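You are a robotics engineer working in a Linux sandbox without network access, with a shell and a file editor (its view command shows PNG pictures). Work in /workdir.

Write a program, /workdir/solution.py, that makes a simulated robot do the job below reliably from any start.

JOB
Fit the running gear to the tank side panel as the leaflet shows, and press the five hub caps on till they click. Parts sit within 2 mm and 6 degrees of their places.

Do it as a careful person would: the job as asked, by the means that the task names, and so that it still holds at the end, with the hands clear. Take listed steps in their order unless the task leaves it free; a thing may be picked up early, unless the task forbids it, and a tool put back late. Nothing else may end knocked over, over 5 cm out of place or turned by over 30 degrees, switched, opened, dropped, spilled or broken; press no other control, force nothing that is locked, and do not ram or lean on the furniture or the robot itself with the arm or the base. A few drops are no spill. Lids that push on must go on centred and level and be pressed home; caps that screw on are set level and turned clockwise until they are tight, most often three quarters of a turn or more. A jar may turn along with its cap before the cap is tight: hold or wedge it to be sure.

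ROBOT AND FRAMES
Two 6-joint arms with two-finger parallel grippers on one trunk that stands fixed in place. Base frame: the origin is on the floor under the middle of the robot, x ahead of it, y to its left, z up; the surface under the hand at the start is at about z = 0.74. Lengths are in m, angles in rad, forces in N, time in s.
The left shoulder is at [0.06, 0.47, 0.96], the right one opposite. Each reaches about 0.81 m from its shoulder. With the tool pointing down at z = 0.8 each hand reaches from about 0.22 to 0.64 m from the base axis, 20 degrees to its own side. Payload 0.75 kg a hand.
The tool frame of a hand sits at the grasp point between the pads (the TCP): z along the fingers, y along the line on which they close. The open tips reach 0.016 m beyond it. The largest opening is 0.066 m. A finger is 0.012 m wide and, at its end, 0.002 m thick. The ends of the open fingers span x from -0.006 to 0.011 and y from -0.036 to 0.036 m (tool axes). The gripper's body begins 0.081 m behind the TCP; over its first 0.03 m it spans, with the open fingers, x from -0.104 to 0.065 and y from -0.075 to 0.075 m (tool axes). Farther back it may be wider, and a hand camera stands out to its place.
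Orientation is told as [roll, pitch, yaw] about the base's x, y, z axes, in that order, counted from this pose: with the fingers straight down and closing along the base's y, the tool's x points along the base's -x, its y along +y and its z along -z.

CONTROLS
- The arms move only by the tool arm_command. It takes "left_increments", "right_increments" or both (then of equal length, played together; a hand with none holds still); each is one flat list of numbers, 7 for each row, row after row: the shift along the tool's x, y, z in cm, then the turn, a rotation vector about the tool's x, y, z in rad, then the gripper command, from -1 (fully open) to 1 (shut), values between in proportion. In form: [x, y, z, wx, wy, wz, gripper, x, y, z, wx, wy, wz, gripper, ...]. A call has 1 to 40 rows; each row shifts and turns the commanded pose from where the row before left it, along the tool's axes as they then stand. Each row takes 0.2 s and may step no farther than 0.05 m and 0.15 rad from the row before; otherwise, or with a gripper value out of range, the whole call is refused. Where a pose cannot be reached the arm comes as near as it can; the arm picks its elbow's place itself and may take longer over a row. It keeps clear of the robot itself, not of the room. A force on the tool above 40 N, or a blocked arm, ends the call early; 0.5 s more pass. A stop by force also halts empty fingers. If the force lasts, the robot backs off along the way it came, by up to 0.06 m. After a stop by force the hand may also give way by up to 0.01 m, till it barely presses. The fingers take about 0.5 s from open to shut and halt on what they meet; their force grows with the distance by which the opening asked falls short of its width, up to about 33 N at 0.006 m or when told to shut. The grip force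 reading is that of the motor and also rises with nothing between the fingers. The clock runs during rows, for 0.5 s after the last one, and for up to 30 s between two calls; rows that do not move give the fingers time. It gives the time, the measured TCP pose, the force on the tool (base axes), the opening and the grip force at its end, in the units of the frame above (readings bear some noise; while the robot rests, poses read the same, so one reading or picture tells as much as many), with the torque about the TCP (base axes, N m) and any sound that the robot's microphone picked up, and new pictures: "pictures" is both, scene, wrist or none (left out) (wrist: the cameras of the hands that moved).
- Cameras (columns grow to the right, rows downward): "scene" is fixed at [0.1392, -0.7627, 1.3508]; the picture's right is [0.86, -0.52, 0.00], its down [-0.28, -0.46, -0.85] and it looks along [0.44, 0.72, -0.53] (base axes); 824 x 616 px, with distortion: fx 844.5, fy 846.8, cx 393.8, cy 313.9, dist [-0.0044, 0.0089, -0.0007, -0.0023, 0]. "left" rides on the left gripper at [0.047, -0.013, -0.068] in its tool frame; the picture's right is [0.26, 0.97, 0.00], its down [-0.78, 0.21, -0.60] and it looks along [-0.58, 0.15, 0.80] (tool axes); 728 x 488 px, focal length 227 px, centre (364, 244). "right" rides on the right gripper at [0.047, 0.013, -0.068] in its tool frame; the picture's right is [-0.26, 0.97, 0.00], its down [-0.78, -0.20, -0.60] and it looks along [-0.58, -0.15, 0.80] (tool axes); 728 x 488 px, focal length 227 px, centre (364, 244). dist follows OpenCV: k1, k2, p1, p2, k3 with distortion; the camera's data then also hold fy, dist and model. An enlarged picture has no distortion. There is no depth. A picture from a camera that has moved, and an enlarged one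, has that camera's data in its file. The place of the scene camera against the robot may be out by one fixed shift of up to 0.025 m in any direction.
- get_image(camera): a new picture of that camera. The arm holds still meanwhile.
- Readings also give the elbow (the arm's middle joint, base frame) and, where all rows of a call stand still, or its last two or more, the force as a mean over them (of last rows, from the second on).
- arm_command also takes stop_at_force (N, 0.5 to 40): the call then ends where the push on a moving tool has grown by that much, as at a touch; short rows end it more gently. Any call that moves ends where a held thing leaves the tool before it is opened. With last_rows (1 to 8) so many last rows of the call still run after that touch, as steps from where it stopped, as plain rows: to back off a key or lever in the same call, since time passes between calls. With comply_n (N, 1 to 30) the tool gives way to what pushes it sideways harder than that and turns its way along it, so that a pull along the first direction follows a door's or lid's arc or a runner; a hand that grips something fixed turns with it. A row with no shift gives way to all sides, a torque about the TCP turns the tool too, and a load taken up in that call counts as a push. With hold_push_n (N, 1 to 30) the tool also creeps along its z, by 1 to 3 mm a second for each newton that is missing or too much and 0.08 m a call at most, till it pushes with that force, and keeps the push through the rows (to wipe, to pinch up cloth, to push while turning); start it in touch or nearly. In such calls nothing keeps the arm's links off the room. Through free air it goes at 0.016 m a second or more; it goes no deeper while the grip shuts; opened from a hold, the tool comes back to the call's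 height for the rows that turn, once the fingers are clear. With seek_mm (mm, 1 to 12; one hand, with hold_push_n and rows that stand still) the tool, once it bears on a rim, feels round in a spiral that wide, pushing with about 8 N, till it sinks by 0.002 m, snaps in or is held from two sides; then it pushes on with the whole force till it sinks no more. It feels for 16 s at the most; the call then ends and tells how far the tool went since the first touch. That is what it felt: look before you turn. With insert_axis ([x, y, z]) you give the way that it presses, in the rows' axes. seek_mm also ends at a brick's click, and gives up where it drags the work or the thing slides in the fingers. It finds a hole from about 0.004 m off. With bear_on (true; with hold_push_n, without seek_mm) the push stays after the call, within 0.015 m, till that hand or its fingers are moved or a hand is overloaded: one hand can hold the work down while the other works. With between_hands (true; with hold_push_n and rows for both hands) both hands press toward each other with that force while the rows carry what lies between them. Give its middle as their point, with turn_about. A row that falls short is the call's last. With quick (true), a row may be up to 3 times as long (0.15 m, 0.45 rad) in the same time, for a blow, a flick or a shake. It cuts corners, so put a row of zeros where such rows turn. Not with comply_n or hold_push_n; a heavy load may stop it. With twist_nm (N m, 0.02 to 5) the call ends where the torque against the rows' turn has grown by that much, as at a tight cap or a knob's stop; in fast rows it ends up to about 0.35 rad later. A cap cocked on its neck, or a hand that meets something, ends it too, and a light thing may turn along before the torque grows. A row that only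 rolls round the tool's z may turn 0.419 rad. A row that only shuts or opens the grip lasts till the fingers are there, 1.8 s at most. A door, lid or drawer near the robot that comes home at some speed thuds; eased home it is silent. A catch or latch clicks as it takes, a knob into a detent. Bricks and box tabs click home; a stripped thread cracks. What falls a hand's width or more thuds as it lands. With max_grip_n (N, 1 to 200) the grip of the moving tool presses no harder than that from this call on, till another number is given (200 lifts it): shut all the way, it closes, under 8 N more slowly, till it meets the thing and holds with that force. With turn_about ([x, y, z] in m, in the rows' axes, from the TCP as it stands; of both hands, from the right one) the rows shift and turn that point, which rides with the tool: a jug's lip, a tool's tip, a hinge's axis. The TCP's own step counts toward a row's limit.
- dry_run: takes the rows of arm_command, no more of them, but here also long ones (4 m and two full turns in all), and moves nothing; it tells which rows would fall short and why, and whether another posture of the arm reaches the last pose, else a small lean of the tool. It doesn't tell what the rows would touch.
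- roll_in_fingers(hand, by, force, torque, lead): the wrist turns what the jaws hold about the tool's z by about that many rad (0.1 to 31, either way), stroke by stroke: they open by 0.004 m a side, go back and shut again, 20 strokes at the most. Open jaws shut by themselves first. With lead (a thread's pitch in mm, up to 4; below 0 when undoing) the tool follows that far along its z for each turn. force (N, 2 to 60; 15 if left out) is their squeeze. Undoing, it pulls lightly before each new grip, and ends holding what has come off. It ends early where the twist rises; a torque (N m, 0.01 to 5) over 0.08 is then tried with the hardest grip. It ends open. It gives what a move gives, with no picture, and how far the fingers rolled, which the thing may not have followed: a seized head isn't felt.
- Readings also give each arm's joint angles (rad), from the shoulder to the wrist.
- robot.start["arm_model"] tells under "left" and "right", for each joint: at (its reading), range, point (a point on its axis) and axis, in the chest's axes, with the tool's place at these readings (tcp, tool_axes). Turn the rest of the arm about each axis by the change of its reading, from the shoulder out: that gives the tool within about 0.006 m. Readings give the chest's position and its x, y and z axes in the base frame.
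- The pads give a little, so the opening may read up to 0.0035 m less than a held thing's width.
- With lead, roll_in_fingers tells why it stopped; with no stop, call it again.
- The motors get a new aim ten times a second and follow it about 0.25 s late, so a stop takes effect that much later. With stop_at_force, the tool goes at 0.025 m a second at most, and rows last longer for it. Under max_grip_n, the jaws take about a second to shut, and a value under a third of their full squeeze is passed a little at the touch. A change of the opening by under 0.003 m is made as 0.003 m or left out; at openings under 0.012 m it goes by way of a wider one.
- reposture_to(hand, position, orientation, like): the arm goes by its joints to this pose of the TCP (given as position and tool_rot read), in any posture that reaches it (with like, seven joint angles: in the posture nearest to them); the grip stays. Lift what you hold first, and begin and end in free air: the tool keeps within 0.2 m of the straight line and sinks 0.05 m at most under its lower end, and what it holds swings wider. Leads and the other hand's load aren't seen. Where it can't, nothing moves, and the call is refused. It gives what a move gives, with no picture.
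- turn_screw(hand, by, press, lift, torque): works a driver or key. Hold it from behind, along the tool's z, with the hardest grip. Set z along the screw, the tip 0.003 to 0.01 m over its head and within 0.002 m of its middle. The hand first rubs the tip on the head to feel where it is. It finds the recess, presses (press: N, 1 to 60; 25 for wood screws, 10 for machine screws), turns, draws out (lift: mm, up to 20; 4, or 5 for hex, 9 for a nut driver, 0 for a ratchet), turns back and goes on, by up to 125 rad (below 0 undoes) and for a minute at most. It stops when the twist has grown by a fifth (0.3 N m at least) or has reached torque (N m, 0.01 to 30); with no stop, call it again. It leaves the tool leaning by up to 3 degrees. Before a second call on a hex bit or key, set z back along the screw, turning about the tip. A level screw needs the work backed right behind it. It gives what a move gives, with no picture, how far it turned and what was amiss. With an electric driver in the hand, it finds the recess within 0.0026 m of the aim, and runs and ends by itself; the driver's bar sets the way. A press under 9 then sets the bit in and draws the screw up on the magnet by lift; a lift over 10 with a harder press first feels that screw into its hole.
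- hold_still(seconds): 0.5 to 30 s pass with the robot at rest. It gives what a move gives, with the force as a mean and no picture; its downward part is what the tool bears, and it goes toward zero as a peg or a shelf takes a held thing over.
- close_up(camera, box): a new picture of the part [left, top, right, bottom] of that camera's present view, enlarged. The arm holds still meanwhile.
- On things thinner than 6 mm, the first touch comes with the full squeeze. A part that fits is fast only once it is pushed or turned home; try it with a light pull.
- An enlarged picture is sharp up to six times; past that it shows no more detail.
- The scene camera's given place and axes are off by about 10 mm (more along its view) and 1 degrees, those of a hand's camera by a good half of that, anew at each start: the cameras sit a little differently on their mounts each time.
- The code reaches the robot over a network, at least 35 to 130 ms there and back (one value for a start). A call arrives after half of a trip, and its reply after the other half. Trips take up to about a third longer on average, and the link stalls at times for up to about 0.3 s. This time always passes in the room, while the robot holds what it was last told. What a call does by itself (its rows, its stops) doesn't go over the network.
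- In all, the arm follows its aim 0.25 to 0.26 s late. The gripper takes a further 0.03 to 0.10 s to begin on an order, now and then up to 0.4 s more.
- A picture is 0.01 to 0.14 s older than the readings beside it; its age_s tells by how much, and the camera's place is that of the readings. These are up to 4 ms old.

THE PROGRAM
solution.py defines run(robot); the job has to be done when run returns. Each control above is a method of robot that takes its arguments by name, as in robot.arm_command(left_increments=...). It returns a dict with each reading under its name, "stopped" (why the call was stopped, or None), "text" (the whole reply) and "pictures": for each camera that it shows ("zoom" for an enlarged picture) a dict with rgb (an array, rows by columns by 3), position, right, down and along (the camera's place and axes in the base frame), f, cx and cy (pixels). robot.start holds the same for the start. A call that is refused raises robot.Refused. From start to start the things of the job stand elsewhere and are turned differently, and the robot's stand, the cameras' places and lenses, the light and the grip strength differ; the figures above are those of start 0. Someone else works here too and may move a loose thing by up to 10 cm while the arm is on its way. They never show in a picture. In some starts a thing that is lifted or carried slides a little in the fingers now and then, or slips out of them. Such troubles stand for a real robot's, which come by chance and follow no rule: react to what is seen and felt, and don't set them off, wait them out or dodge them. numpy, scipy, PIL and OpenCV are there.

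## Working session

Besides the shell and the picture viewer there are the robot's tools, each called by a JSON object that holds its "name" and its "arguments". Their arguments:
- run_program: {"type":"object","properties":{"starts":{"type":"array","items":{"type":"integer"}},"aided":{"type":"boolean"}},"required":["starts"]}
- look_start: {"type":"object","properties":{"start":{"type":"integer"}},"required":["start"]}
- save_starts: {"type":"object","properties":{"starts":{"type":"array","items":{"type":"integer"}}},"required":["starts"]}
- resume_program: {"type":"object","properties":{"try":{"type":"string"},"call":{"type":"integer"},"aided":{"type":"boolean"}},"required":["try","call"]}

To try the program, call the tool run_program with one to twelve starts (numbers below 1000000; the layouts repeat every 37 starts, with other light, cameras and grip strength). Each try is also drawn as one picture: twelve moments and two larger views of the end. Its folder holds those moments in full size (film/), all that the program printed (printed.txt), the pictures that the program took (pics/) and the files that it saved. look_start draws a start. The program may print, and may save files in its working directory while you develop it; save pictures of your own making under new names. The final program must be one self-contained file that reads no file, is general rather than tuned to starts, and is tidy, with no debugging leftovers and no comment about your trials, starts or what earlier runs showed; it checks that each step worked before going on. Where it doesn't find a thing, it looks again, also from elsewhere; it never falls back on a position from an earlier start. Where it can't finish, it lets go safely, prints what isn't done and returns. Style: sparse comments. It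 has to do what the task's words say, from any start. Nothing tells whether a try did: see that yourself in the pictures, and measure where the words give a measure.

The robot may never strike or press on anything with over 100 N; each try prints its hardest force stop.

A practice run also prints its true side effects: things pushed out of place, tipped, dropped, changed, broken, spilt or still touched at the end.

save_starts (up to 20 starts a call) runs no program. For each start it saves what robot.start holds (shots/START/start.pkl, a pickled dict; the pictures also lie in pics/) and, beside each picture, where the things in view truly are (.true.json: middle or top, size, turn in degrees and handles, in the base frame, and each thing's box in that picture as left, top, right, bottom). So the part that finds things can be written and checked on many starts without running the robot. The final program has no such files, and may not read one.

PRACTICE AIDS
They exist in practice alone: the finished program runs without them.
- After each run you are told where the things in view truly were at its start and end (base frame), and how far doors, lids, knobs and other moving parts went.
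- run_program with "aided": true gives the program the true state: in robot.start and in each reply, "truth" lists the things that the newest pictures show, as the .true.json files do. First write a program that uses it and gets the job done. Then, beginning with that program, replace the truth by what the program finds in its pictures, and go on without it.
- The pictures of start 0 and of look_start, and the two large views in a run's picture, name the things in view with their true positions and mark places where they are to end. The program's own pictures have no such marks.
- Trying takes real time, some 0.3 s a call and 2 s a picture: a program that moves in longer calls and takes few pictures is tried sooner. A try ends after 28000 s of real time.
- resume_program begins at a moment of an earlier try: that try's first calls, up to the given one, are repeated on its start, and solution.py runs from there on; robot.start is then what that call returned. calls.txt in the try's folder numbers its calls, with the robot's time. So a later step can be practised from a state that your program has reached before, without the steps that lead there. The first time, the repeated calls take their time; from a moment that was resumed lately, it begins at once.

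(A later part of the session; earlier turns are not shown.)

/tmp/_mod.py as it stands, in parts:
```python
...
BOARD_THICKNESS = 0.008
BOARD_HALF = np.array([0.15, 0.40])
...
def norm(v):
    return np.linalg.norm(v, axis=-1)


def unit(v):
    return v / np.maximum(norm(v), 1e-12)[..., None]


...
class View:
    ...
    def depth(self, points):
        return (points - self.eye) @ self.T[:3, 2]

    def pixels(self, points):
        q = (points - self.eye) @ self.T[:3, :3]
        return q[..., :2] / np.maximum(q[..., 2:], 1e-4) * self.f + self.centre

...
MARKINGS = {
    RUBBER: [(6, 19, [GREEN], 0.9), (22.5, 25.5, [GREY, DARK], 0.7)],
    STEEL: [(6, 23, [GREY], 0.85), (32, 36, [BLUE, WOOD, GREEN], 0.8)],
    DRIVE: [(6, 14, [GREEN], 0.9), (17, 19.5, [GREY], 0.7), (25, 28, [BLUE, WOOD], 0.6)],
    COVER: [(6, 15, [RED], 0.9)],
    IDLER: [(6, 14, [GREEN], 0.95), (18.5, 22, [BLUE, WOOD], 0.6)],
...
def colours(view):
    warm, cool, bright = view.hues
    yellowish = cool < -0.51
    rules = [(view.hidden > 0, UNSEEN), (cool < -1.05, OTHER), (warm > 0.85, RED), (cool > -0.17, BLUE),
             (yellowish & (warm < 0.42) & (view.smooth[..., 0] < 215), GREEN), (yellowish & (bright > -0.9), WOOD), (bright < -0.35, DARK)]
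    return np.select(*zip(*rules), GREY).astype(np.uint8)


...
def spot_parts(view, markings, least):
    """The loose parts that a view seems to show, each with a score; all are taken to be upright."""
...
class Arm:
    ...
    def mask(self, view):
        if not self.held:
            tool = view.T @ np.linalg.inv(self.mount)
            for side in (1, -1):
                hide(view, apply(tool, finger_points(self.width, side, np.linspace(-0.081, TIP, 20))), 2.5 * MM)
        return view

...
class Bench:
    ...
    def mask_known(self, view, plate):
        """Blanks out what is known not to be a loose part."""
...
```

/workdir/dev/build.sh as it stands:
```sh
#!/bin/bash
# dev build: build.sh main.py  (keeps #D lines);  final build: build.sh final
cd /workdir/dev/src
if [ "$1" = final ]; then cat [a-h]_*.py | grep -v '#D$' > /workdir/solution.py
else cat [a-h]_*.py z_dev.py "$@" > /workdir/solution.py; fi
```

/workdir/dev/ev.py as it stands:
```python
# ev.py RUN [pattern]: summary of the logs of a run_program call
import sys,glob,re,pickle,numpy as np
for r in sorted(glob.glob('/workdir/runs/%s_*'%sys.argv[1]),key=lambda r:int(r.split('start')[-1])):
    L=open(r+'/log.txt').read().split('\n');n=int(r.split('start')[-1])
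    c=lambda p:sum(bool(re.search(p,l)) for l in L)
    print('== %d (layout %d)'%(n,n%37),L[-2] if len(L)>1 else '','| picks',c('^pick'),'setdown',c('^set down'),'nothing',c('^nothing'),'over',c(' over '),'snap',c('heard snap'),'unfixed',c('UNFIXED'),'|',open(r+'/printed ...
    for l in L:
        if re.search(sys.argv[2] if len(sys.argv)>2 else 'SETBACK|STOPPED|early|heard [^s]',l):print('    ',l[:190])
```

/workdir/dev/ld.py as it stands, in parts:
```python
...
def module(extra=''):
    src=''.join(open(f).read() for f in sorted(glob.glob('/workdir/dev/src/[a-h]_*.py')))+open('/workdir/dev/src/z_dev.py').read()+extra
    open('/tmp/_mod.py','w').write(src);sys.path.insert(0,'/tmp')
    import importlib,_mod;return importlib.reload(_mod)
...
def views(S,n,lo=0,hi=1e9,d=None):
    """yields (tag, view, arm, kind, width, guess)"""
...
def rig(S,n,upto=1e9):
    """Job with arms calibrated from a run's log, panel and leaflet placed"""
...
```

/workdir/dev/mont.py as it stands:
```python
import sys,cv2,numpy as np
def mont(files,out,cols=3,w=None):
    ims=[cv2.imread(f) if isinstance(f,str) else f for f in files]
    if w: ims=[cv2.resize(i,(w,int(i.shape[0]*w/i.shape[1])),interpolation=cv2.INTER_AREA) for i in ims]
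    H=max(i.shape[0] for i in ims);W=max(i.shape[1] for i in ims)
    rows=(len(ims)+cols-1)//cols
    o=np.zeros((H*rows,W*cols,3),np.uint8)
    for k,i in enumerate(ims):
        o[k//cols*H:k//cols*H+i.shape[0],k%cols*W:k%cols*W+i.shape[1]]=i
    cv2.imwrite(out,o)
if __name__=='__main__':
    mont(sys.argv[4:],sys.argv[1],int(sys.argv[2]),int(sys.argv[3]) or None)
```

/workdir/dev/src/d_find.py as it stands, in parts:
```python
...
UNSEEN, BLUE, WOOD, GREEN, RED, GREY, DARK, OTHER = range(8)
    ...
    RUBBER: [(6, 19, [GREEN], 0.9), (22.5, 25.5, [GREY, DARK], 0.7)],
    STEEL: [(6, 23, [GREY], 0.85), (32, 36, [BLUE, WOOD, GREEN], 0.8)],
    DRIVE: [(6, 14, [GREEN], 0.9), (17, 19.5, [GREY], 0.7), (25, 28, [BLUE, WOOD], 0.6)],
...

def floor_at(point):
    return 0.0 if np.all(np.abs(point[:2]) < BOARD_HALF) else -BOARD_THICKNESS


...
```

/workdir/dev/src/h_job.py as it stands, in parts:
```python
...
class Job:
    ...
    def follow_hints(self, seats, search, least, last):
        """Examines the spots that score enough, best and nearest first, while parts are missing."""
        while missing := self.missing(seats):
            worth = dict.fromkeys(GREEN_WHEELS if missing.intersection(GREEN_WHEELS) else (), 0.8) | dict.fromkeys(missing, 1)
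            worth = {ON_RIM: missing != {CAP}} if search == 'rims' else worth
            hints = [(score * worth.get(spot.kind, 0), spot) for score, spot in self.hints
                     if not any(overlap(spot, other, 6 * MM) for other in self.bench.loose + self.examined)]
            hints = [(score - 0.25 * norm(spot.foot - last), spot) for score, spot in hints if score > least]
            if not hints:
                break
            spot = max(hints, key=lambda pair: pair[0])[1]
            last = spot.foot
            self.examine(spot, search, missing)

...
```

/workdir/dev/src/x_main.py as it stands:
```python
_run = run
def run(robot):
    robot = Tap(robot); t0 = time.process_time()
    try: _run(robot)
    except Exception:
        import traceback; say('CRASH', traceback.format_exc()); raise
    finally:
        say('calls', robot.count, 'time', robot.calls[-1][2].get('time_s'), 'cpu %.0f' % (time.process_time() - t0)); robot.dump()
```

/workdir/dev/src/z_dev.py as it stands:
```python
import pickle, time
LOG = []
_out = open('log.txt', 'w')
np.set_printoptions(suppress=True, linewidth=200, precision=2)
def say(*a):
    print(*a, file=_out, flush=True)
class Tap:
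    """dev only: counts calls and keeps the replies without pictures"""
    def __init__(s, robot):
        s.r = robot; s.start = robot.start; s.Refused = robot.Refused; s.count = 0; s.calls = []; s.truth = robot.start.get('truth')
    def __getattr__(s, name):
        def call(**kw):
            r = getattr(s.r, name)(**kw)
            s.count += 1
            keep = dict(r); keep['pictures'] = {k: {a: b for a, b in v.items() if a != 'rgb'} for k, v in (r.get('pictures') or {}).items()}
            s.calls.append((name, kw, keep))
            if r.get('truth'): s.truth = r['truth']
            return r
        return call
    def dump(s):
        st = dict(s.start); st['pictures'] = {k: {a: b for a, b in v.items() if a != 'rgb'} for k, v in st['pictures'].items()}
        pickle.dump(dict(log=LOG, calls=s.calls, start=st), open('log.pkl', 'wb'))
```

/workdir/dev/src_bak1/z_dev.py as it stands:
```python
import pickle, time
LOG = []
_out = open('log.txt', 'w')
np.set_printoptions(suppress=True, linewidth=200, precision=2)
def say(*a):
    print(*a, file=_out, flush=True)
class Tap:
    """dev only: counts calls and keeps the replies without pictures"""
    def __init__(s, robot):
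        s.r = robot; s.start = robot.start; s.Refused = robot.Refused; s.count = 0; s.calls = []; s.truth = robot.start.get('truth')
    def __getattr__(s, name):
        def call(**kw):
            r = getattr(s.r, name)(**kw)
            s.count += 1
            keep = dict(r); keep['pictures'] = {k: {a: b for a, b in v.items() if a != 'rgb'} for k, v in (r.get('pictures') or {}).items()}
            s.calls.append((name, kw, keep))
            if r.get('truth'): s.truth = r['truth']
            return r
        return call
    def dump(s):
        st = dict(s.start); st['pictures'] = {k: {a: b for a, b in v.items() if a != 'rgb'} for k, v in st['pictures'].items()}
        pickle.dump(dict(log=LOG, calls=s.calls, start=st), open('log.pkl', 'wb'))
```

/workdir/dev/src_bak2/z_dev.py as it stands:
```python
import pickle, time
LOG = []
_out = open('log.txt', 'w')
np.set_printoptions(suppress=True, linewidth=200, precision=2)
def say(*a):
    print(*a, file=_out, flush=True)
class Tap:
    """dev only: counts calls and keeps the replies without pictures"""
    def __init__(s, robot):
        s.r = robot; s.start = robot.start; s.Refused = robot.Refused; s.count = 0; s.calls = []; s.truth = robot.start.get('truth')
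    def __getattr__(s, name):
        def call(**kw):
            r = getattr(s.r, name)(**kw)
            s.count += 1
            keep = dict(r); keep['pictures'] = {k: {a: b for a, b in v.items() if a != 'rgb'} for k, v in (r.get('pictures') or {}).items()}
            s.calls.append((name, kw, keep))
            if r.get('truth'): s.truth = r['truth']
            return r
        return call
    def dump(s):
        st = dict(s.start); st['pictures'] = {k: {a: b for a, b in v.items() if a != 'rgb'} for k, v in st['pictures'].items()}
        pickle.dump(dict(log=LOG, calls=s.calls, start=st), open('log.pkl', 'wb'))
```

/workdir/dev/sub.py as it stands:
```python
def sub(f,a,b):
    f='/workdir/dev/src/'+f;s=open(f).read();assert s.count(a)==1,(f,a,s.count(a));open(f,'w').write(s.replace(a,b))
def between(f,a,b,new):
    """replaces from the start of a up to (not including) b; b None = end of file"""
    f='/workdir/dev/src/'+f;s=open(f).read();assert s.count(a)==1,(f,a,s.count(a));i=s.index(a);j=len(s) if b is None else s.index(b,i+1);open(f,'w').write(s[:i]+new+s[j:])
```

```bash
cd /workdir/dev; python3 ev.py 034 'SETBACK|STOPPED|heard [^s]|push home|panel moved|CRASH|  route'; grep -n -B28 -A12 SETBACK ../runs/034_start163/log.txt | cut -c1-170 | head -120
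```

```text
== 162 (layout 14) calls 692 time 941.7 cpu 161 | picks 15 setdown 2 nothing 0 over 51 snap 5 unfixed 2 | All parts are fitted and the caps are pressed home.
== 163 (layout 15) calls 821 time 1016.5 cpu 178 | picks 16 setdown 3 nothing 1 over 77 snap 5 unfixed 0 | Setback: the part does not go on its pin
Setback: the part does not go on its pin
All parts are fitted and the caps are pressed home.
     SETBACK the part does not go on its pin None
     panel moved [ 0.15 -0.13  0.    0.    0.    0.8 ]
     SETBACK the part does not go on its pin None
== 164 (layout 16) calls 646 time 817.2 cpu 128 | picks 14 setdown 1 nothing 0 over 53 snap 5 unfixed 0 | All parts are fitted and the caps are pressed home.
== 165 (layout 17) calls 647 time 828.6 cpu 118 | picks 13 setdown 0 nothing 0 over 61 snap 5 unfixed 0 | All parts are fitted and the caps are pressed home.
== 166 (layout 18) calls 692 time 872.9 cpu 158 | picks 15 setdown 2 nothing 2 over 60 snap 5 unfixed 0 | All parts are fitted and the caps are pressed home.
== 167 (layout 19) calls 635 time 908.0 cpu 141 | picks 14 setdown 1 nothing 0 over 55 snap 5 unfixed 0 | All parts are fitted and the caps are pressed home.
== 168 (layout 20) calls 655 time 865.8 cpu 129 | picks 14 setdown 1 nothing 1 over 54 snap 5 unfixed 0 | All parts are fitted and the caps are pressed home.
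== 169 (layout 21) calls 766 time 1376.2 cpu 419 | picks 13 setdown 0 nothing 12 over 57 snap 5 unfixed 0 | All parts are fitted and the caps are pressed home.
       route 0.0 0.0 [20.    8.41] [8.41 8.41 8.41 8.38 8.41 8.41 8.41 8.41]
       route 0.0 -0.07000000000000006 [ 8.41 20.  ] [-32.54 -31.55 -28.94 -25.13 -16.12  -1.8    7.05   7.88]
== 170 (layout 22) calls 640 time 791.9 cpu 113 | picks 13 setdown 0 nothing 1 over 60 snap 5 unfixed 0 | All parts are fitted and the caps are pressed home.
== 171 (layout 23) calls 738 time 1020.5 cpu 145 | picks 14 setdown 1 nothing 0 over 68 snap 5 unfixed 0 | All parts are fitted and the caps are pressed home.
     panel moved [ 0.46  0.42  0.    0.    0.   -0.36]
== 172 (layout 24) calls 704 time 1000.7 cpu 164 | picks 15 setdown 2 nothing 1 over 56 snap 5 unfixed 4 | All parts are fitted and the caps are pressed home.
== 173 (layout 25) calls 703 time 892.9 cpu 148 | picks 15 setdown 2 nothing 1 over 65 snap 5 unfixed 1 | All parts are fitted and the caps are pressed home.
301-  press 14 # 574
302-  heard snap # 575
303-  SEATED hub cap [-0.49  0.34  0.18] tilt 0.1 0.80 # 579
304-pick hub cap [-13.82 -67.96   6.2 ] [0. 0. 1.] right cost 4.4 pitch 14 skew 0.00 [ 0.77  0.89  1.38 -0.01  0.68 -0.07] # 579
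305-  seen [-0.26  0.16 -0.35] share 0.93 tool off [-2.19 -4.24 53.28] # 583
306-  seen [ 0.15  0.12 -0.1 ] share 0.92 tool off [-0.73 -1.67 18.27] # 586
307-  seen [-0.05 -0.12 -0.31] share 0.88 tool off [-0.5   0.39  6.99] # 589
308-  grip [0.15 0.79 0.16]
309-  load [ 4.18 -0.15 11.99] [12.92  0.37] share 0.76  w 14.6 at [-14.73 -67.32  60.48] tilt 1.0 # 595
310-mount hub cap [56.57  8.59 31.  ] cost 3.2 0 [ 0.79  1.19  0.66 -0.04  1.11  0.03]
311-  load [ 4.21 -0.17 12.  ] [12.98  0.49] share 0.77  w 14.6 at [56.87  6.72 56.85] tilt 0.0 # 598
312-  over [ 0.51 -1.66 19.85]
313-  load [ 4.13 -0.19 12.11] [12.88  0.6 ] share 0.81  w 14.6 at [56.15  6.85 45.65] tilt 0.6 # 601
314-  over [-0.2  -1.53  8.65]
315-  load [ 4.13 -0.2  12.11] [12.88  0.62] share 0.82  w 14.6 at [57.43  8.98 42.11] tilt 0.1 # 604
316-  over [1.08 0.6  5.11]
317-  load [ 4.13 -0.2  12.11] [12.83  0.63] share 0.83  w 14.6 at [57.04  8.62 39.05] tilt 0.1 # 607
318-  over [0.69 0.24 2.05]
319-  load [ 4.15 -0.19 12.08] [13.1   0.61] share 0.82  w 14.6 at [57.66  9.3  36.27] tilt 0.2 # 610
320-  in [ 1.3   0.92 -0.73]
321-  load [ 4.19 -0.18 12.04] [13.31  0.53] share 0.82  w 14.6 at [56.98  9.05 35.65] tilt 0.3 # 613
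322-  in [ 0.63  0.67 -1.35]
323-  load [ 4.21 -0.16 12.01] [13.37  0.53] share 0.82  w 14.6 at [56.76  8.91 35.59] tilt 0.2 # 616
324-  in [ 0.41  0.53 -1.41]
325-  load [ 4.22 -0.16 11.99] [13.37  0.54] share 0.83  w 14.6 at [56.73  8.91 35.48] tilt 0.7 # 619
326-  in [ 0.38  0.53 -1.52]
327-  load [ 4.2  -0.17 12.03] [13.38  0.55] share 0.81  w 14.6 at [56.65  8.85 35.35] tilt 0.7 # 622
328-  in [ 0.3   0.47 -1.65]
329:SETBACK the part does not go on its pin None
330-mount hub cap [56.57  8.59 31.  ] cost 3.1 0 [ 0.78  1.19  0.67 -0.02  1.1  -0.04]
331-  load [ 4.21 -0.17 12.02] [13.43  0.58] share 0.80  w 14.6 at [55.22  9.92 58.66] tilt 0.2 # 626
332-  over [-1.13  1.54 21.66]
333-  load [ 4.17 -0.19 12.06] [13.33  0.61] share 0.82  w 14.6 at [57.3   9.53 48.63] tilt 0.2 # 629
334-  over [ 0.95  1.15 11.63]
335-  load [ 4.16 -0.19 12.08] [13.31  0.62] share 0.82  w 14.6 at [57.14  9.19 43.19] tilt 0.3 # 632
336-  over [0.79 0.81 6.19]
337-  load [ 4.17 -0.19 12.07] [13.33  0.56] share 0.82  w 14.6 at [56.83  8.74 39.62] tilt 0.1 # 635
338-  over [0.48 0.36 2.62]
339-  load [ 4.22 -0.17 11.95] [13.24  0.61] share 0.77  w 14.6 at [56.7   8.68 32.62] tilt 0.4 # 638
340-  in [ 0.35  0.3  -4.38]
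341-  unlead [0. 0. 0. 0. 2. 0.] [ -4.66 -10.37   9.64   4.86  -3.31  -5.63] [-1.97  2.23  0.94 -1.18  0.07 -0.07]
--
393-examined hub cap [-105.79   29.65    5.37] [-0.    0.01  1.  ] 0.88 # 737
394-pick hub cap [-105.79   29.65    6.2 ] [0. 0. 1.] right cost 1.9 pitch 0 skew 0.00 [ 1.04  1.08  0.99 -0.06  1.13  0.06] # 737
395-  seen [-0.09 -0.08 -0.17] share 0.94 tool off [-0.57  1.11 55.95] # 740
396-  seen [ 0.01  0.02 -0.26] share 0.95 tool off [-0.51  0.52 16.12] # 743
397-  seen [ 0.04  0.08 -0.31] share 0.94 tool off [0.24 0.47 8.23] # 746
398-  grip [ 0.19  0.17 -0.88]
399-  load [ 3.26 -0.22 11.24] [-0.89  0.25] share 0.72  w 14.6 at [-105.87   27.39   59.18] tilt 0.9 # 752
400-mount hub cap [  56.95 -112.15   31.  ] cost 2.3 0 [ 0.63  1.07  0.89 -0.06  1.24 -0.02]
401-  load [ 3.36 -0.24 11.1 ] [-0.69  0.64] share 0.82  w 14.6 at [  54.37 -115.33   57.68] tilt 0.5 # 755
402-  over [-2.34 -3.   20.68]
403-  load [ 3.41 -0.23 11.  ] [-0.67  0.78] share 0.78  w 14.6 at [  52.39 -115.28   44.53] tilt 1.1 # 758
404-  over [-4.32 -2.95  7.53]
405-  load [ 3.4  -0.23 11.  ] [-0.64  0.8 ] share 0.80  w 14.6 at [  57.32 -111.49   42.32] tilt 0.1 # 761
406-  over [0.61 0.84 5.32]
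407-  load [ 3.38 -0.25 11.05] [-0.67  0.83] share 0.78  w 14.6 at [  58.44 -110.77   41.1 ] tilt 0.4 # 764
408-  over [1.73 1.56 4.1 ]
409-  load [ 3.42 -0.23 10.98] [-0.65  0.73] share 0.77  w 14.6 at [  57.21 -111.69   38.93] tilt 0.3 # 767
410-  over [0.5  0.64 1.93]
411-  load [ 3.42 -0.23 10.98] [-0.65  0.82] share 0.80  w 14.6 at [  57.04 -111.86   35.83] tilt 0.2 # 770
412-  in [ 0.33  0.46 -1.17]
413-  load [ 3.4  -0.24 11.02] [-0.62  0.83] share 0.77  w 14.6 at [  57.38 -111.69   35.75] tilt 0.3 # 773
414-  in [ 0.67  0.64 -1.25]
415-  load [ 3.4  -0.24 11.02] [-0.58  0.83] share 0.77  w 14.6 at [  57.28 -111.94   35.52] tilt 0.4 # 776
416-  in [ 0.58  0.38 -1.48]
417-  load [ 3.41 -0.24 11.  ] [-0.58  0.8 ] share 0.77  w 14.6 at [  57.28 -112.09   35.56] tilt 0.4 # 779
418-  in [ 0.58  0.24 -1.44]
419-  load [ 3.41 -0.23 11.  ] [-0.57  0.78] share 0.76  w 14.6 at [  57.23 -112.13   35.49] tilt 0.5 # 782
420-  in [ 0.53  0.2  -1.51]
421:SETBACK the part does not go on its pin None
422-mount hub cap [  56.95 -112.15   31.  ] cost 2.9 0 [ 0.63  1.06  0.9  -0.04  1.23  0.03]
423-  load [ 3.37 -0.25 11.09] [-0.5  0.8] share 0.84  w 14.6 at [  57.49 -113.66   59.18] tilt 0.5 # 786
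424-  over [ 0.78 -1.33 22.18]
425-  load [ 3.35 -0.26 11.12] [-0.51  0.81] share 0.81  w 14.6 at [  58.66 -112.79   48.81] tilt 0.2 # 789
426-  over [ 1.95 -0.46 11.81]
427-  load [ 3.39 -0.24 11.03] [-0.56  0.77] share 0.81  w 14.6 at [  58.6  -112.75   42.66] tilt 0.2 # 792
428-  over [ 1.89 -0.42  5.66]
429-  load [ 3.42 -0.24 11.  ] [-0.52  0.76] share 0.75  w 14.6 at [  56.02 -111.85   38.76] tilt 0.2 # 795
430-  over [-0.68  0.48  1.76]
431-  load [ 3.41 -0.23 11.01] [-0.55  0.71] share 0.78  w 14.6 at [  56.68 -111.76   32.44] tilt 0.2 # 798
432-  in [-0.03  0.57 -4.56]
433-  unlead [0. 0. 0. 0. 0. 0.] [-3.23 -2.88 -2.35  4.82 -2.72 -5.81] [-1.41  1.92  0.7  -0.74 -0.62 -0.03]
```

```bash
cd /workdir/dev; grep -v "^  \(load\|over\|in \|seen\|grip\|unlead\|press\|heard\|SEATED\|pin\|kept\)" ../runs/034_start169/log.txt | cut -c1-150 | head -120
```

```text
board [ 0.45 -0.05] 33.579567 28.866646
board [ 0.45 -0.05] 42.65547 37.689587
leaflet 0.7852341 [219.   93.5   0. ] -3.0000000000000004
panel 0.71905166 [75.   0.5  0. ] 0.25
  errors [0.34 0.15 0.23 0.19 0.35 0.6 ]
panel [76.06  0.37  0.  ] [array([ 80.4 , 169.08]), array([  80.72, -168.32])]
    hub ca (0, 180, 40, 90) 0.353 0.92 tilt 0
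examined hub cap [-11.99  40.33   5.63] [-0.  0.  1.] 0.92 # 57
    steel- (0,) 0.188 0.90 tilt 1
examined steel-rimmed wheel [-89.5  257.96  10.51] [ 0.02 -0.01  1.  ] 0.90 # 60
    final  (0,) 0.171 0.90 tilt 1
examined final drive cover [ -0.1  328.15   6.91] [0.01 0.01 1.  ] 0.90 # 63
    hub ca (0, 180, 40, 90) 0.358 0.91 tilt 0
examined hub cap [-69.23 335.14   5.84] [-0.    0.01  1.  ] 0.91 # 69
    hub ca (0, 180, 40, 90) 0.352 0.89 tilt 0
examined hub cap [143.72 248.97   5.96] [ 0. -0.  1.] 0.89 # 75
    hub ca (0, 180, 40, 90) 0.360 0.89 tilt 1
examined hub cap [ 98.71 232.82   5.77] [-0.01  0.01  1.  ] 0.89 # 81
    hub ca (0, 180, 40, 90) 0.362 0.87 tilt 0
examined hub cap [ 134.8  -107.9     5.87] [-0.01 -0.    1.  ] 0.87 # 88
    steel- (0,) 0.211 0.86 tilt 2
examined steel-rimmed wheel [ -67.46 -286.12   11.09] [ 0.01 -0.03  1.  ] 0.86 # 91
    rubber (0,) -0.010 0.24 tilt 12
    drive  (0,) 0.034 0.36 tilt 15
    idler  (0,) 0.181 0.94 tilt 25
examined idler wheel [  65.55 -408.45    8.74] [ 0.   -0.42  0.91] 0.94 # 94
    steel- (0,) -0.030 0.20 tilt 2
    steel- (18,) -0.034 0.19 tilt 22
    steel- (45, 90) 0.021 0.29 tilt 96
examined steel-rimmed wheel [ 200.44 -488.62   14.32] [ 0.05  0.99 -0.11] 0.29 # 97
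    steel- (0,) -0.098 0.18 tilt 7
    steel- (18,) -0.092 0.18 tilt 14
    steel- (45, 90) -0.008 0.20 tilt 91
examined steel-rimmed wheel [ 186.85 -486.57   18.68] [ 0.    1.   -0.01] 0.20 # 100
    rubber (0,) 0.208 0.90 tilt 0
    drive  (0,) 0.086 0.56 tilt 3
    idler  (0,) 0.061 0.50 tilt 0
examined rubber-tyred wheel [ 132.81 -267.27   11.06] [0.01 0.   1.  ] 0.90 # 103
    rubber (0,) 0.051 0.39 tilt 5
    drive  (0,) 0.251 0.99 tilt 0
    idler  (0,) 0.111 0.52 tilt 6
examined drive wheel [-36.19 -47.7   10.32] [-0.  0.  1.] 0.99 # 106
    rubber (0,) 0.221 0.94 tilt 0
    drive  (0,) 0.118 0.61 tilt 3
    idler  (0,) 0.069 0.52 tilt 2
examined rubber-tyred wheel [ -84.33 -124.9    11.04] [-0.  0.  1.] 0.94 # 109
nothing at steel-rimmed wheel [-206.46  136.89   -8.  ]
nothing at steel-rimmed wheel [-215.55  421.35   -8.  ]
    steel- (0,) -0.012 0.22 tilt 2
    steel- (18,) -0.018 0.20 tilt 17
    steel- (45, 90) 0.022 0.25 tilt 89
examined steel-rimmed wheel [-235.33  496.53   14.96] [0.   1.   0.02] 0.25 # 117
    steel- (0,) -0.061 0.19 tilt 4
    steel- (18,) -0.056 0.19 tilt 21
    steel- (45, 90) 0.034 0.36 tilt 88
examined steel-rimmed wheel [-235.21  503.7    15.72] [0.01 1.   0.04] 0.36 # 120
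    steel- (0,) -0.058 0.21 tilt 14
    steel- (18,) -0.050 0.19 tilt 14
    steel- (45, 90) 0.019 0.30 tilt 90
examined steel-rimmed wheel [-236.4   501.2    13.64] [ 0.01 -1.    0.01] 0.30 # 123
    steel- (0,) -0.010 0.22 tilt 5
    steel- (18,) -0.010 0.24 tilt 17
    steel- (45, 90) 0.029 0.30 tilt 84
examined steel-rimmed wheel [244.25 286.17  17.86] [0.03 0.99 0.11] 0.30 # 127
    steel- (0,) -0.075 0.20 tilt 6
    steel- (18,) -0.046 0.20 tilt 27
    steel- (45, 90) 0.004 0.24 tilt 87
examined steel-rimmed wheel [228.13 288.63  17.24] [0.76 0.65 0.06] 0.24 # 130
    steel- (0,) -0.010 0.27 tilt 6
    steel- (18,) -0.017 0.24 tilt 14
    steel- (45, 90) 0.020 0.27 tilt 87
examined steel-rimmed wheel [ 224.47 -101.77   17.72] [-0.7   0.71  0.05] 0.27 # 134
    steel- (0,) -0.056 0.25 tilt 10
    steel- (18,) -0.046 0.22 tilt 31
    steel- (45, 90) 0.013 0.27 tilt 96
examined steel-rimmed wheel [ 207.56 -103.03   17.54] [-0.06  0.99 -0.11] 0.27 # 137
    steel- (0,) -0.018 0.23 tilt 4
    steel- (18,) -0.018 0.24 tilt 24
    steel- (45, 90) 0.043 0.42 tilt 89
examined steel-rimmed wheel [-233.56 -371.7    19.25] [0.   1.   0.02] 0.42 # 140
    steel- (0,) -0.065 0.22 tilt 11
    steel- (18,) -0.067 0.23 tilt 5
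    steel- (45, 90) 0.041 0.38 tilt 91
examined steel-rimmed wheel [-233.17 -378.77   15.35] [-0.01  1.   -0.01] 0.38 # 143
    steel- (0,) -0.079 0.20 tilt 4
    steel- (18,) -0.068 0.21 tilt 16
    steel- (45, 90) 0.021 0.33 tilt 96
examined steel-rimmed wheel [-239.04 -371.34   15.48] [-0.01 -1.   -0.1 ] 0.33 # 146
    steel- (0,) -0.012 0.24 tilt 2
    steel- (18,) -0.008 0.23 tilt 17
    steel- (45, 90) 0.015 0.23 tilt 91
examined steel-rimmed wheel [247.09 286.66  17.72] [ 1.   -0.01 -0.02] 0.23 # 151
    steel- (0,) -0.066 0.20 tilt 21
    steel- (18,) -0.048 0.20 tilt 29
    steel- (45, 90) 0.009 0.26 tilt 89
examined steel-rimmed wheel [227.64 288.43  15.87] [0.81 0.59 0.01] 0.26 # 155
    steel- (0,) -0.003 0.32 tilt 7
    steel- (18,) 0.001 0.33 tilt 32
    steel- (45, 90) 0.044 0.42 tilt 70
examined steel-rimmed wheel [235.5  213.98  17.56] [0.93 0.1  0.34] 0.42 # 158
    steel- (0,) -0.014 0.34 tilt 22
    steel- (18,) -0.019 0.28 tilt 23
    steel- (45, 90) 0.025 0.35 tilt 91
examined steel-rimmed wheel [217.75 219.95  19.64] [ 0.66 -0.76 -0.02] 0.35 # 161
    hub ca (0, 180, 40, 90) 0.046 0.49 tilt 51
    hub ca (20, 65, 135) 0.039 0.32 tilt 135
examined hub cap [240.32 176.31  19.86] [0.77 0.06 0.63] 0.49 # 164
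  route 0.0 0.0 [20.    8.41] [8.41 8.41 8.41 8.38 8.41 8.41 8.41 8.41]
nothing at steel-rimmed wheel [ 298.47 -129.64   -8.  ]
  route 0.0 -0.07000000000000006 [ 8.41 20.  ] [-32.54 -31.55 -28.94 -25.13 -16.12  -1.8    7.05   7.88]
    hub ca (0, 180, 40, 90) 0.032 0.26 tilt 95
    hub ca (20, 65, 135) 0.014 0.30 tilt 19
examined hub cap [245.46 -40.59   3.66] [-0.99  0.09 -0.09] 0.26 # 174
nothing at steel-rimmed wheel [ 253.2  -123.75   -8.  ]
    steel- (0,) -0.042 0.16 tilt 4
    steel- (18,) -0.033 0.18 tilt 12
    steel- (45, 90) 0.016 0.28 tilt 96
examined steel-rimmed wheel [ 203.79 -489.05   13.28] [ 0.04  0.99 -0.11] 0.28 # 179
    steel- (0,) -0.096 0.18 tilt 6
    steel- (18,) -0.079 0.16 tilt 37
```

```bash
cd /workdir/dev; grep -v "^  \(load\|over\|in \|seen\|grip\|unlead\|press\|heard\|SEATED\|pin\|kept\)" ../runs/034_start169/log.txt | grep -v "^    " | cut -c1-150 | sed -n '44,100p'; cat ld.py; cat sh.py
```

```text
examined steel-rimmed wheel [ 190.17 -494.75   17.44] [ 1.   -0.   -0.01] 0.25 # 182
examined steel-rimmed wheel [ -54.47 -478.32   16.95] [ 0.    0.99 -0.13] 0.30 # 185
examined steel-rimmed wheel [ -62.54 -478.66   15.44] [-0.    0.99 -0.14] 0.26 # 188
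nothing at steel-rimmed wheel [-178.35 -484.76   -8.  ]
examined steel-rimmed wheel [-235.06 -430.58   15.4 ] [ 0.   -1.   -0.01] 0.38 # 193
examined steel-rimmed wheel [-232.81 -437.3    18.07] [-0.   -1.   -0.01] 0.35 # 196
examined steel-rimmed wheel [-239.99 -429.75   19.15] [0. 1. 0.] 0.31 # 199
examined steel-rimmed wheel [-234.81 -479.09   17.15] [ 0.01 -1.    0.03] 0.39 # 202
examined steel-rimmed wheel [-235.65 -485.91   14.02] [-0.02  1.   -0.  ] 0.28 # 205
nothing at steel-rimmed wheel [-240.71 -374.07   -8.  ]
nothing at steel-rimmed wheel [-119.2  -474.63   -8.  ]
examined steel-rimmed wheel [-166.39 -503.11   15.3 ] [-0.99  0.04 -0.15] 0.28 # 212
examined steel-rimmed wheel [-148.03 -497.57   21.23] [-0.05  1.   -0.06] 0.24 # 215
examined steel-rimmed wheel [  42.35 -479.15   15.65] [-0.    0.99 -0.11] 0.29 # 218
examined steel-rimmed wheel [  34.77 -479.43   14.77] [-0.    0.99 -0.12] 0.26 # 221
examined steel-rimmed wheel [ 195.78 -491.01   16.65] [ 0.16  0.98 -0.08] 0.15 # 224
examined steel-rimmed wheel [ 203.86 -499.67   14.42] [-0.99  0.02 -0.14] 0.29 # 227
nothing at steel-rimmed wheel [ 139.91 -489.62   -8.  ]
examined steel-rimmed wheel [ 111.68 -476.49   17.09] [ 0.    0.98 -0.21] 0.28 # 232
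examined steel-rimmed wheel [ 115.31 -485.06   15.99] [-0.02 -1.   -0.09] 0.17 # 235
nothing at steel-rimmed wheel [  10.16 -490.69   -8.  ]
examined steel-rimmed wheel [-235.38 -517.42   16.2 ] [ 0.   -1.    0.02] 0.35 # 240
examined steel-rimmed wheel [-235.59 -526.05   14.93] [-0.04 -1.   -0.05] 0.32 # 243
examined steel-rimmed wheel [-235.05 -511.03   15.63] [-0.11  0.98 -0.16] 0.33 # 246
nothing at steel-rimmed wheel [-193.99  172.74   -8.  ]
nothing at steel-rimmed wheel [-232.04  260.77   -8.  ]
nothing at steel-rimmed wheel [-240.4   489.56   -8.  ]
examined steel-rimmed wheel [100.61 416.72   8.72] [0.01 0.21 0.98] 0.90 # 256
pick final drive cover [ -0.1  328.15   5.  ] [0. 0. 1.] left cost 2.3 pitch 5 skew 0.00 [-0.51  0.73  1.68  0.06  0.63  0.01] # 256
mount final drive cover [ 80.4  169.08   4.  ] cost 1.4 0.005 [-0.69  1.16  0.81  0.07  1.06 -0.01]
pick drive wheel [-36.19 -47.7   10.  ] [0. 0. 1.] left cost 2.0 pitch 23 skew 0.00 [-1.06  1.32  0.54  0.06  0.86 -0.02] # 288
mount drive wheel [ 80.4  169.08  14.  ] cost 0.5 0 [-0.68  0.96  1.23  0.05  0.54 -0.01]
pick idler wheel [  65.55 -408.45    8.74] [ 0.   -0.42  0.91] right cost 0.6 pitch 14 skew 0.00 [-0.08  0.79  1.59  0.32  0.73  0.94] # 320
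mount idler wheel [  80.72 -168.32   11.  ] cost 0.1 0 [ 0.51  0.88  1.35 -0.01  0.67  0.06]
pick rubber-tyred wheel [ -84.33 -124.9    11.  ] [0. 0. 1.] right cost 3.8 pitch -36 skew 0.00 [ 0.82  1.17  0.94 -0.04  1.66 -0.03] # 356
mount rubber-tyred wheel [ 56.45 116.76   9.  ] cost 2.6 0 [0.83 1.28 0.68 0.38 0.62 2.52]
pick rubber-tyred wheel [ 132.81 -267.27   11.  ] [0. 0. 1.] right cost 0.7 pitch 0 skew 0.00 [ 0.3   1.07  1.   -0.01  1.08 -0.03] # 395
mount rubber-tyred wheel [  56.67 -112.04    9.  ] cost 0.4 0 [ 0.63  1.05  1.   -0.01  1.09 -0.63]
pick steel-rimmed wheel [ -67.46 -286.12   11.  ] [0. 0. 1.] right cost 1.2 pitch 0 skew 0.00 [ 0.42  0.59  1.96 -0.01  0.59 -0.09] # 427
mount steel-rimmed wheel [ 56.62 -55.84   9.  ] cost 0.8 0 [ 0.71  1.18  0.73 -0.01  1.22 -0.6 ]
pick steel-rimmed wheel [100.61 416.72   8.72] [0.01 0.21 0.98] left cost 1.5 pitch 23 skew 0.00 [-0.31  0.96  1.24  0.26  0.99 -2.  ] # 474
mount steel-rimmed wheel [56.5  62.66  9.  ] cost 0.7 0 [-0.8   1.17  0.81 -0.14  0.78  0.52]
pick steel-rimmed wheel [-89.5  257.96  11.  ] [0. 0. 1.] left cost 3.5 pitch 27 skew 0.00 [-0.54  0.73  1.8  -0.66  0.73  2.12] # 509
mount steel-rimmed wheel [56.55  8.56  9.  ] cost 1.7 0 [-0.85  1.3   0.57 -0.17  0.81  0.47]
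pick hub cap [-69.23 335.14   6.2 ] [0. 0. 1.] left cost 3.7 pitch 5 skew 0.00 [-0.58  0.6   1.94  0.07  0.49 -0.07] # 550
mount hub cap [ 56.45 116.76  31.  ] cost 2.4 0 [-0.78  1.2   0.62  0.06  1.22 -0.01]
pick hub cap [143.72 248.97   6.2 ] [0. 0. 1.] left cost 4.6 pitch 18 skew 0.00 [-0.51  1.05  1.08  0.05  0.68  0.02] # 597
mount hub cap [56.5  62.66 31.  ] cost 2.2 0 [-0.84  1.16  0.73  0.05  0.91  0.03]
pick hub cap [ 98.71 232.82   6.2 ] [0. 0. 1.] left cost 6.1 pitch 32 skew 0.00 [-0.41  0.99  1.28 -0.69  0.68  1.52] # 644
mount hub cap [56.55  8.56 31.  ] cost 3.0 0 [-0.89  1.17  0.78  0.01  0.62  0.04]
pick hub cap [-11.99  40.33   6.2 ] [0. 0. 1.] right cost 2.9 pitch 5 skew 0.00 [ 0.91  1.23  0.66 -0.01  1.16  0.06] # 680
mount hub cap [ 56.62 -55.84  31.  ] cost 1.3 0 [ 0.7   1.09  0.84 -0.    1.13  0.02]
pick hub cap [ 134.8 -107.9    6.2] [0. 0. 1.] right cost 3.2 pitch 5 skew 0.00 [ 0.55  1.29  0.54 -0.01  1.22  0.05] # 716
mount hub cap [  56.67 -112.04   31.  ] cost 2.5 0 [ 0.62  0.97  1.07 -0.    1.03 -0.  ]
calls 766 time 1376.2 cpu 419
import os,sys,pickle,glob,json,numpy as np,cv2
os.chdir('/tmp');sys.path.insert(0,'/workdir/dev')
def module(extra=''):
    src=''.join(open(f).read() for f in sorted(glob.glob('/workdir/dev/src/[a-h]_*.py')))+open('/workdir/dev/src/z_dev.py').read()+extra
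    open('/tmp/_mod.py','w').write(src);sys.path.insert(0,'/tmp')
    import importlib,_mod;return importlib.reload(_mod)
def rundir(n): return sorted(glob.glob('/workdir/runs/%s*'%n))[0]
def load(n): return pickle.load(open(rundir(n)+'/log.pkl','rb'))
from mont import mont
def views(S,n,lo=0,hi=1e9,d=None):
    """yields (tag, view, arm, kind, width, guess)"""
    d=d or load(n);r=rundir(n);tag=None;out=[]
    F=sorted([f for f in glob.glob(r+'/pics/*.png') if '/000_' not in f],key=lambda f:int(os.path.basename(f).split('_')[0]))
    F=dict(zip([i+1 for i,c in enumerate(d['calls']) if c[2]['pictures']],F))
    for e in d['log']:
        if e[0]=='tag': tag=e[1:]
        if e[0] in('look','zoom'):
            k=e[-1];cam=e[1] if e[0]=='look' else 'zoom'
            pic=dict(d['calls'][k-1][2]['pictures'][cam])
            if not lo<=k<=hi: continue
            f=[F[k]]
            pic['rgb']=cv2.imread(f[0])[...,::-1].copy()
            white=None
            if e[0]=='zoom':
                j=max(x[-1] for x in d['log'] if x[0]=='look' and x[-1]<k);q=dict(pic);q['rgb']=cv2.imread(F[j])[...,::-1].copy();white=S.View(q,np.eye(4)).white
            v=S.View(pic,e[4] if e[0]=='look' else e[2],white);v.fixed=e[5] if e[0]=='look' else e[3]
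            v.tag=tag;v.arm=e[1];v.kind=e[0];v.width=e[-2];v.guess=e[3] if e[0]=='look' else None;v.k=k
            out.append(v)
    return d,out
def draw(S,v,parts,im=None,gain=True):
    if im is None: im=np.clip(v.rgb[...,::-1].astype(float)**.75*4.3,0,255).astype(np.uint8).copy()
    for p in parts:
        uv,n,w=S.traced(v,p.kind,p.foot[None],p.axis[None])
        for q in uv[0][w[0]>0]: cv2.circle(im,tuple((q*16).astype(int)),18,(255,0,255),-1,cv2.LINE_AA,4)
    return im
RUNS=['011_start37','011_start42']+['012_start%d'%s for s in (38,49,51,61,68,69)]
def rig(S,n,upto=1e9):
    """Job with arms calibrated from a run's log, panel and leaflet placed"""
    import re
    d=load(n)
    class R: start=d['start']
    job=S.Job(R());L=open(rundir(n)+'/log.txt').read()
    boards=[np.array([float(x) for x in m.split()]) for m in re.findall(r'^board \[(.*?)\]',L,re.M)]
    for arm in job.hands.arms:
        arm.move_origin(np.r_[boards[0],0])
        for e in d['log']:
            if e[0]=='look' and e[1]==arm.name and e[5] and 22<e[-1]<upto and all(np.abs(q-e[2]).max()>.1 for q,_ in arm.fixes): arm.fixes.append((e[2],e[4]))
        for _ in range(3): arm.calibrate()
    m=re.findall(r'^leaflet \S+ \[(.*?)\] (\S+)',L,re.M)[-1]
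    job.bench.leaflet=S.shifted(S.turn(2,np.radians(float(m[1]))),np.array([float(x) for x in m[0].split()])*1e-3),S.LEAFLET_HALF+.015
    m=re.findall(r'^panel \[(.*?)\]',L,re.M)[0]
    job.bench.place_panel(S.pose(p=np.array([float(x) for x in m.split()])*1e-3))
    KN={k.name:k for k in(S.COVER,S.DRIVE,S.IDLER,S.RUBBER,S.STEEL,S.CAP)};V=lambda s:np.array([float(x) for x in s.split()])
    for k,mid,ax,sh in re.findall(r'^examined (.*?) \[(.*?)\] \[(.*?)\] (\S+)',L.split('\npick')[0],re.M):
        if float(sh)>.6: a=S.unit(V(ax));job.bench.loose.append(S.at_rest(S.Part(KN[k],V(mid)*1e-3-a*KN[k].height/2,a)))
    return job,d
# sh.py run k1 k2 ... : montage of the pictures of those calls with the logged fits
from ld import *
S=module()
n=sys.argv[1];ks=[int(a) for a in sys.argv[2:]];ims=[]
KN={k.name:k for k in(S.COVER,S.DRIVE,S.IDLER,S.RUBBER,S.STEEL,S.CAP,S.AXLE,S.DRIVE_PIN,S.IDLER_PIN)}
d=load(n)
for k in ks:
    V=views(S,n,k,k,d)[1]
    if not V: print('no picture',k);continue
    P=[S.Part(KN[e[2]],e[3],e[4]) for e in d['log'] if e[0]=='load' and e[-1]==k]
    im=draw(S,V[0],P);cv2.putText(im,str(k),(8,28),0,.9,(0,255,255),2);ims.append(im)
mont(ims,'/tmp/m.png',min(len(ims),4 if len(ims)>6 else 3 if len(ims)!=4 else 2),480 if len(ims)>6 else 600)
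```

```bash
cd /workdir/dev; cat > t60.py <<'EOF'
from ld import *
S=module()
n=sys.argv[1];P=np.array([float(x) for x in sys.argv[2:5]])*1e-3;hi=int(sys.argv[5])
job,d=rig(S,n)
d,V=views(S,n,22,hi,d)
ims=[]
pal=np.array([(0,0,0),(200,80,0),(60,150,220),(0,160,0),(0,0,220),(200,200,200),(70,70,70),(255,0,255)],np.uint8)
for v in V:
    if v.kind!='look' or not v.fixed: continue
    uv=v.pixels(P)
    if v.depth(P)<.03 or not(0<uv[0]<728 and 0<uv[1]<488) or S.norm(P-v.eye)>.42: continue
    arm=[a for a in job.hands.arms if a.name==v.arm][0];arm.width=v.width;arm.mask(v)
    job.bench.mask_known(v,True)
    sp=[(round(s,2),p.kind.name,(p.foot*1e3).round()) for s,p in S.spot_parts(v,S.MARKINGS,0.1) if S.norm((p.foot-P)[:2])<.03]
    print(v.k,v.arm,'dist %.2f'%S.norm(P-v.eye),'elev %.0f'%np.degrees(np.arcsin(S.unit(v.eye-P)[2])),sp)
    r=int(.06*v.f/v.depth(P));M=np.float32([[120/r,0,120-uv[0]*120/r],[0,120/r,120-uv[1]*120/r]])
    a=cv2.warpAffine(v.rgb[...,::-1].copy(),M,(240,240));b=cv2.warpAffine(pal[S.colours(v)],M,(240,240),flags=cv2.INTER_NEAREST)
    im=np.hstack([a,b]);cv2.putText(im,str(v.k),(4,20),0,.7,(0,255,255),2);ims.append(im)
mont(ims[:12],'/tmp/m.png',3,480)
EOF
python3 t60.py 034_start169 100.6 416.7 20 256
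```

```text
59 left dist 0.29 elev 27 [(0.21, 'steel-rimmed wheel', array([ 77., 431.,  -8.]))]
62 left dist 0.19 elev 41 []
65 left dist 0.24 elev 33 []
68 left dist 0.27 elev 23 []
150 left dist 0.22 elev 34 []
255 left dist 0.13 elev 77 [(0.74, 'steel-rimmed wheel', array([ 98., 416.,  -8.]))]
```

View /tmp/m.png

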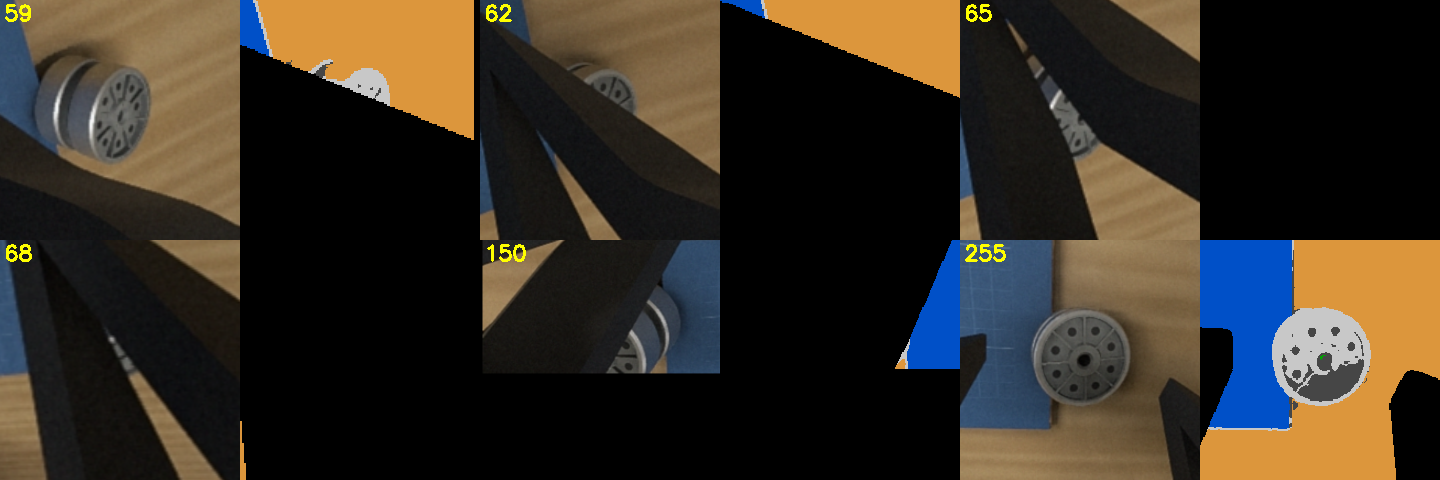

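```bash
cd /workdir/dev; sed -i 's/views(S,n,22,hi,d)/views(S,n,15,hi,d)/; s/if v.kind!=.look. or not v.fixed: continue/if v.kind!="look": continue\n    if not v.fixed: print(v.k,"unfixed");continue/' t60.py; python3 t60.py 034_start169 100.6 416.7 20 56; head -30 ../runs/034_start169/calls.txt | tr '\n' ';'
```

```text
19 left dist 0.30 elev 41 []
21 left dist 0.21 elev 63 [(0.62, 'steel-rimmed wheel', array([102., 420.,  -8.]))]
1 0.8 s reposture_to;2 4.6 s arm_command;3 5.4 s reposture_to;4 9.2 s arm_command;5 9.3 s get_image;6 13.2 s arm_command;7 13.3 s get_image;8 17.2 s arm_command;9 17.3 s get_image;10 21.2 s arm_command;11 25.0 s arm_command;12 25.1 s get_image;13 29.0 s arm_command;14 29.1 s get_image;15 33.0 s arm_command;16 33.0 s get_image;17 37.0 s arm_command;18 40.8 s arm_command;19 40.9 s get_image;20 44.8 s arm_command;21 44.9 s get_image;22 53.6 s arm_command;23 54.4 s arm_command;24 54.5 s get_image;25 60.8 s arm_command;26 60.9 s get_image;27 65.0 s arm_command;28 68.8 s arm_command;29 68.9 s get_image;30 72.8 s arm_command;
```

View /tmp/m.png

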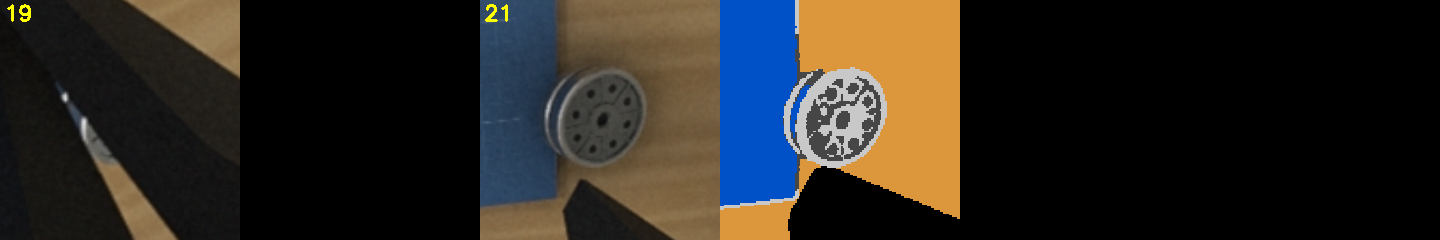

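```bash
cd /workdir/dev; cat > t61.py <<'EOF'
from ld import *
import multiprocessing as mp
S=module()
G,D,B,W,GR=S.GREY,S.DARK,S.BLUE,S.WOOD,S.GREEN
VAR={'old':S.MARKINGS[S.STEEL],
 'a':[(6,23,[G,D],0.92),(6,24,[G],0.5),(32,36,[B,W,GR],0.8)],
 'b':[(6,23,[G,D],0.95),(6,24,[G],0.45),(32,36,[B,W,GR],0.9)]}
def one(r):
    n=os.path.basename(r)
    try: job,d=rig(S,n)
    except Exception as e: return None
    true=[p for p in job.bench.loose if p.kind is S.STEEL]
    d,V=views(S,n,17,42,d);out={k:([0]*len(true),[]) for k in VAR}
    for v in V:
        if v.kind!='look' or not v.fixed: continue
        arm=[a for a in job.hands.arms if a.name==v.arm][0];arm.width=v.width;arm.mask(v)
        job.bench.mask_known(v,True)
        for k,m in VAR.items():
            M=dict(S.MARKINGS);M[S.STEEL]=m
            for s,p in S.spot_parts(v,M,0.3):
                if p.kind is not S.STEEL: continue
                s*=0.8+0.2*S.unit(v.eye-p.middle)[2]
                hit=[i for i,t in enumerate(true) if S.norm((t.middle-p.middle)[:2])<.02]
                if hit: out[k][0][hit[0]]=max(out[k][0][hit[0]],s)
                else: out[k][1].append((s,n,p.foot[:2]*1e3))
    return n,out
R=sorted(glob.glob('/workdir/runs/03[0124]_*'))
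with mp.Pool(4) as P: res=[x for x in P.map(one,R) if x]
for k in VAR:
    t=np.sort([s for n,o in res for s in o[k][0]]);f=sorted([x for n,o in res for x in o[k][1]],key=lambda x:-x[0])
    print(k,len(t),'true lowest',t[:10],'| false >.5',sum(x[0]>.5 for x in f),'>.7',sum(x[0]>.7 for x in f),[(round(x[0],2),x[1][-3:],x[2].round()) for x in f[:6]])
EOF
nproc; time python3 t61.py
```

```text
2
old 144 true lowest [0.   0.61 0.67 0.79 0.8  0.81 0.84 0.87 0.89 0.9 ] | false >.5 580 >.7 67 [(np.float64(0.99), '143', array([-61., 287.])), (np.float64(0.94), '143', array([-62., 284.])), (np.float64(0.93), '135', array([-215.,  425.])), (np.float64(0.92), '146', array([229., -95.])), (np.float64(0.92), '135', array([221., 173.])), (np.float64(0.89), '140', array([-216.,  411.]))]
a 144 true lowest [0.   0.65 0.77 0.77 0.82 0.83 0.86 0.87 0.89 0.91] | false >.5 532 >.7 55 [(np.float64(0.99), '143', array([-61., 286.])), (np.float64(0.93), '143', array([-61., 284.])), (np.float64(0.9), '146', array([231., -92.])), (np.float64(0.89), '135', array([221., 172.])), (np.float64(0.89), '135', array([-215.,  423.])), (np.float64(0.88), '140', array([-216.,  411.]))]
b 144 true lowest [0.   0.57 0.75 0.75 0.78 0.79 0.81 0.83 0.84 0.85] | false >.5 287 >.7 23 [(np.float64(0.99), '143', array([-61., 286.])), (np.float64(0.93), '143', array([-62., 284.])), (np.float64(0.86), '170', array([122., 121.])), (np.float64(0.82), '132', array([-214.,  414.])), (np.float64(0.82), '169', array([-214.,  426.])), (np.float64(0.8), '133', array([116., 115.]))]
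real	3m57.361s
user	7m13.599s
sys	0m30.666s
```

```bash
cd /workdir/dev; cat > /tmp/e3.py <<'EOF'
import sys; sys.path.insert(0,'/workdir/dev')
from sub import *
sub('d_find.py', "STEEL: [(6, 23, [GREY], 0.85), (32, 36, [BLUE, WOOD, GREEN], 0.8)],", "STEEL: [(6, 23, [GREY, DARK], 0.92), (6, 24, [GREY], 0.5), (32, 36, [BLUE, WOOD, GREEN], 0.8)],")
sub('d_find.py', """def floor_at(point):
    return 0.0 if np.all(np.abs(point[:2]) < BOARD_HALF) else -BOARD_THICKNESS
""", """def off_board(point):
    return max(0, *(np.abs(point[:2]) - BOARD_HALF))


def floor_at(point):
    return -BOARD_THICKNESS if off_board(point) else 0.0
""")
sub('h_job.py', "hints = [(score - 0.25 * norm(spot.foot - last), spot) for score, spot in hints if score > least]",
    "hints = [(score - 0.25 * norm(spot.foot - last) - 3 * off_board(spot.foot), spot) for score, spot in hints if score > least]")
EOF
python3 /tmp/e3.py; ./build.sh x_main.py; python3 lint.py
```

```text
undefined self top
once: ['__getattr__']
lines 1889 longest 140
```

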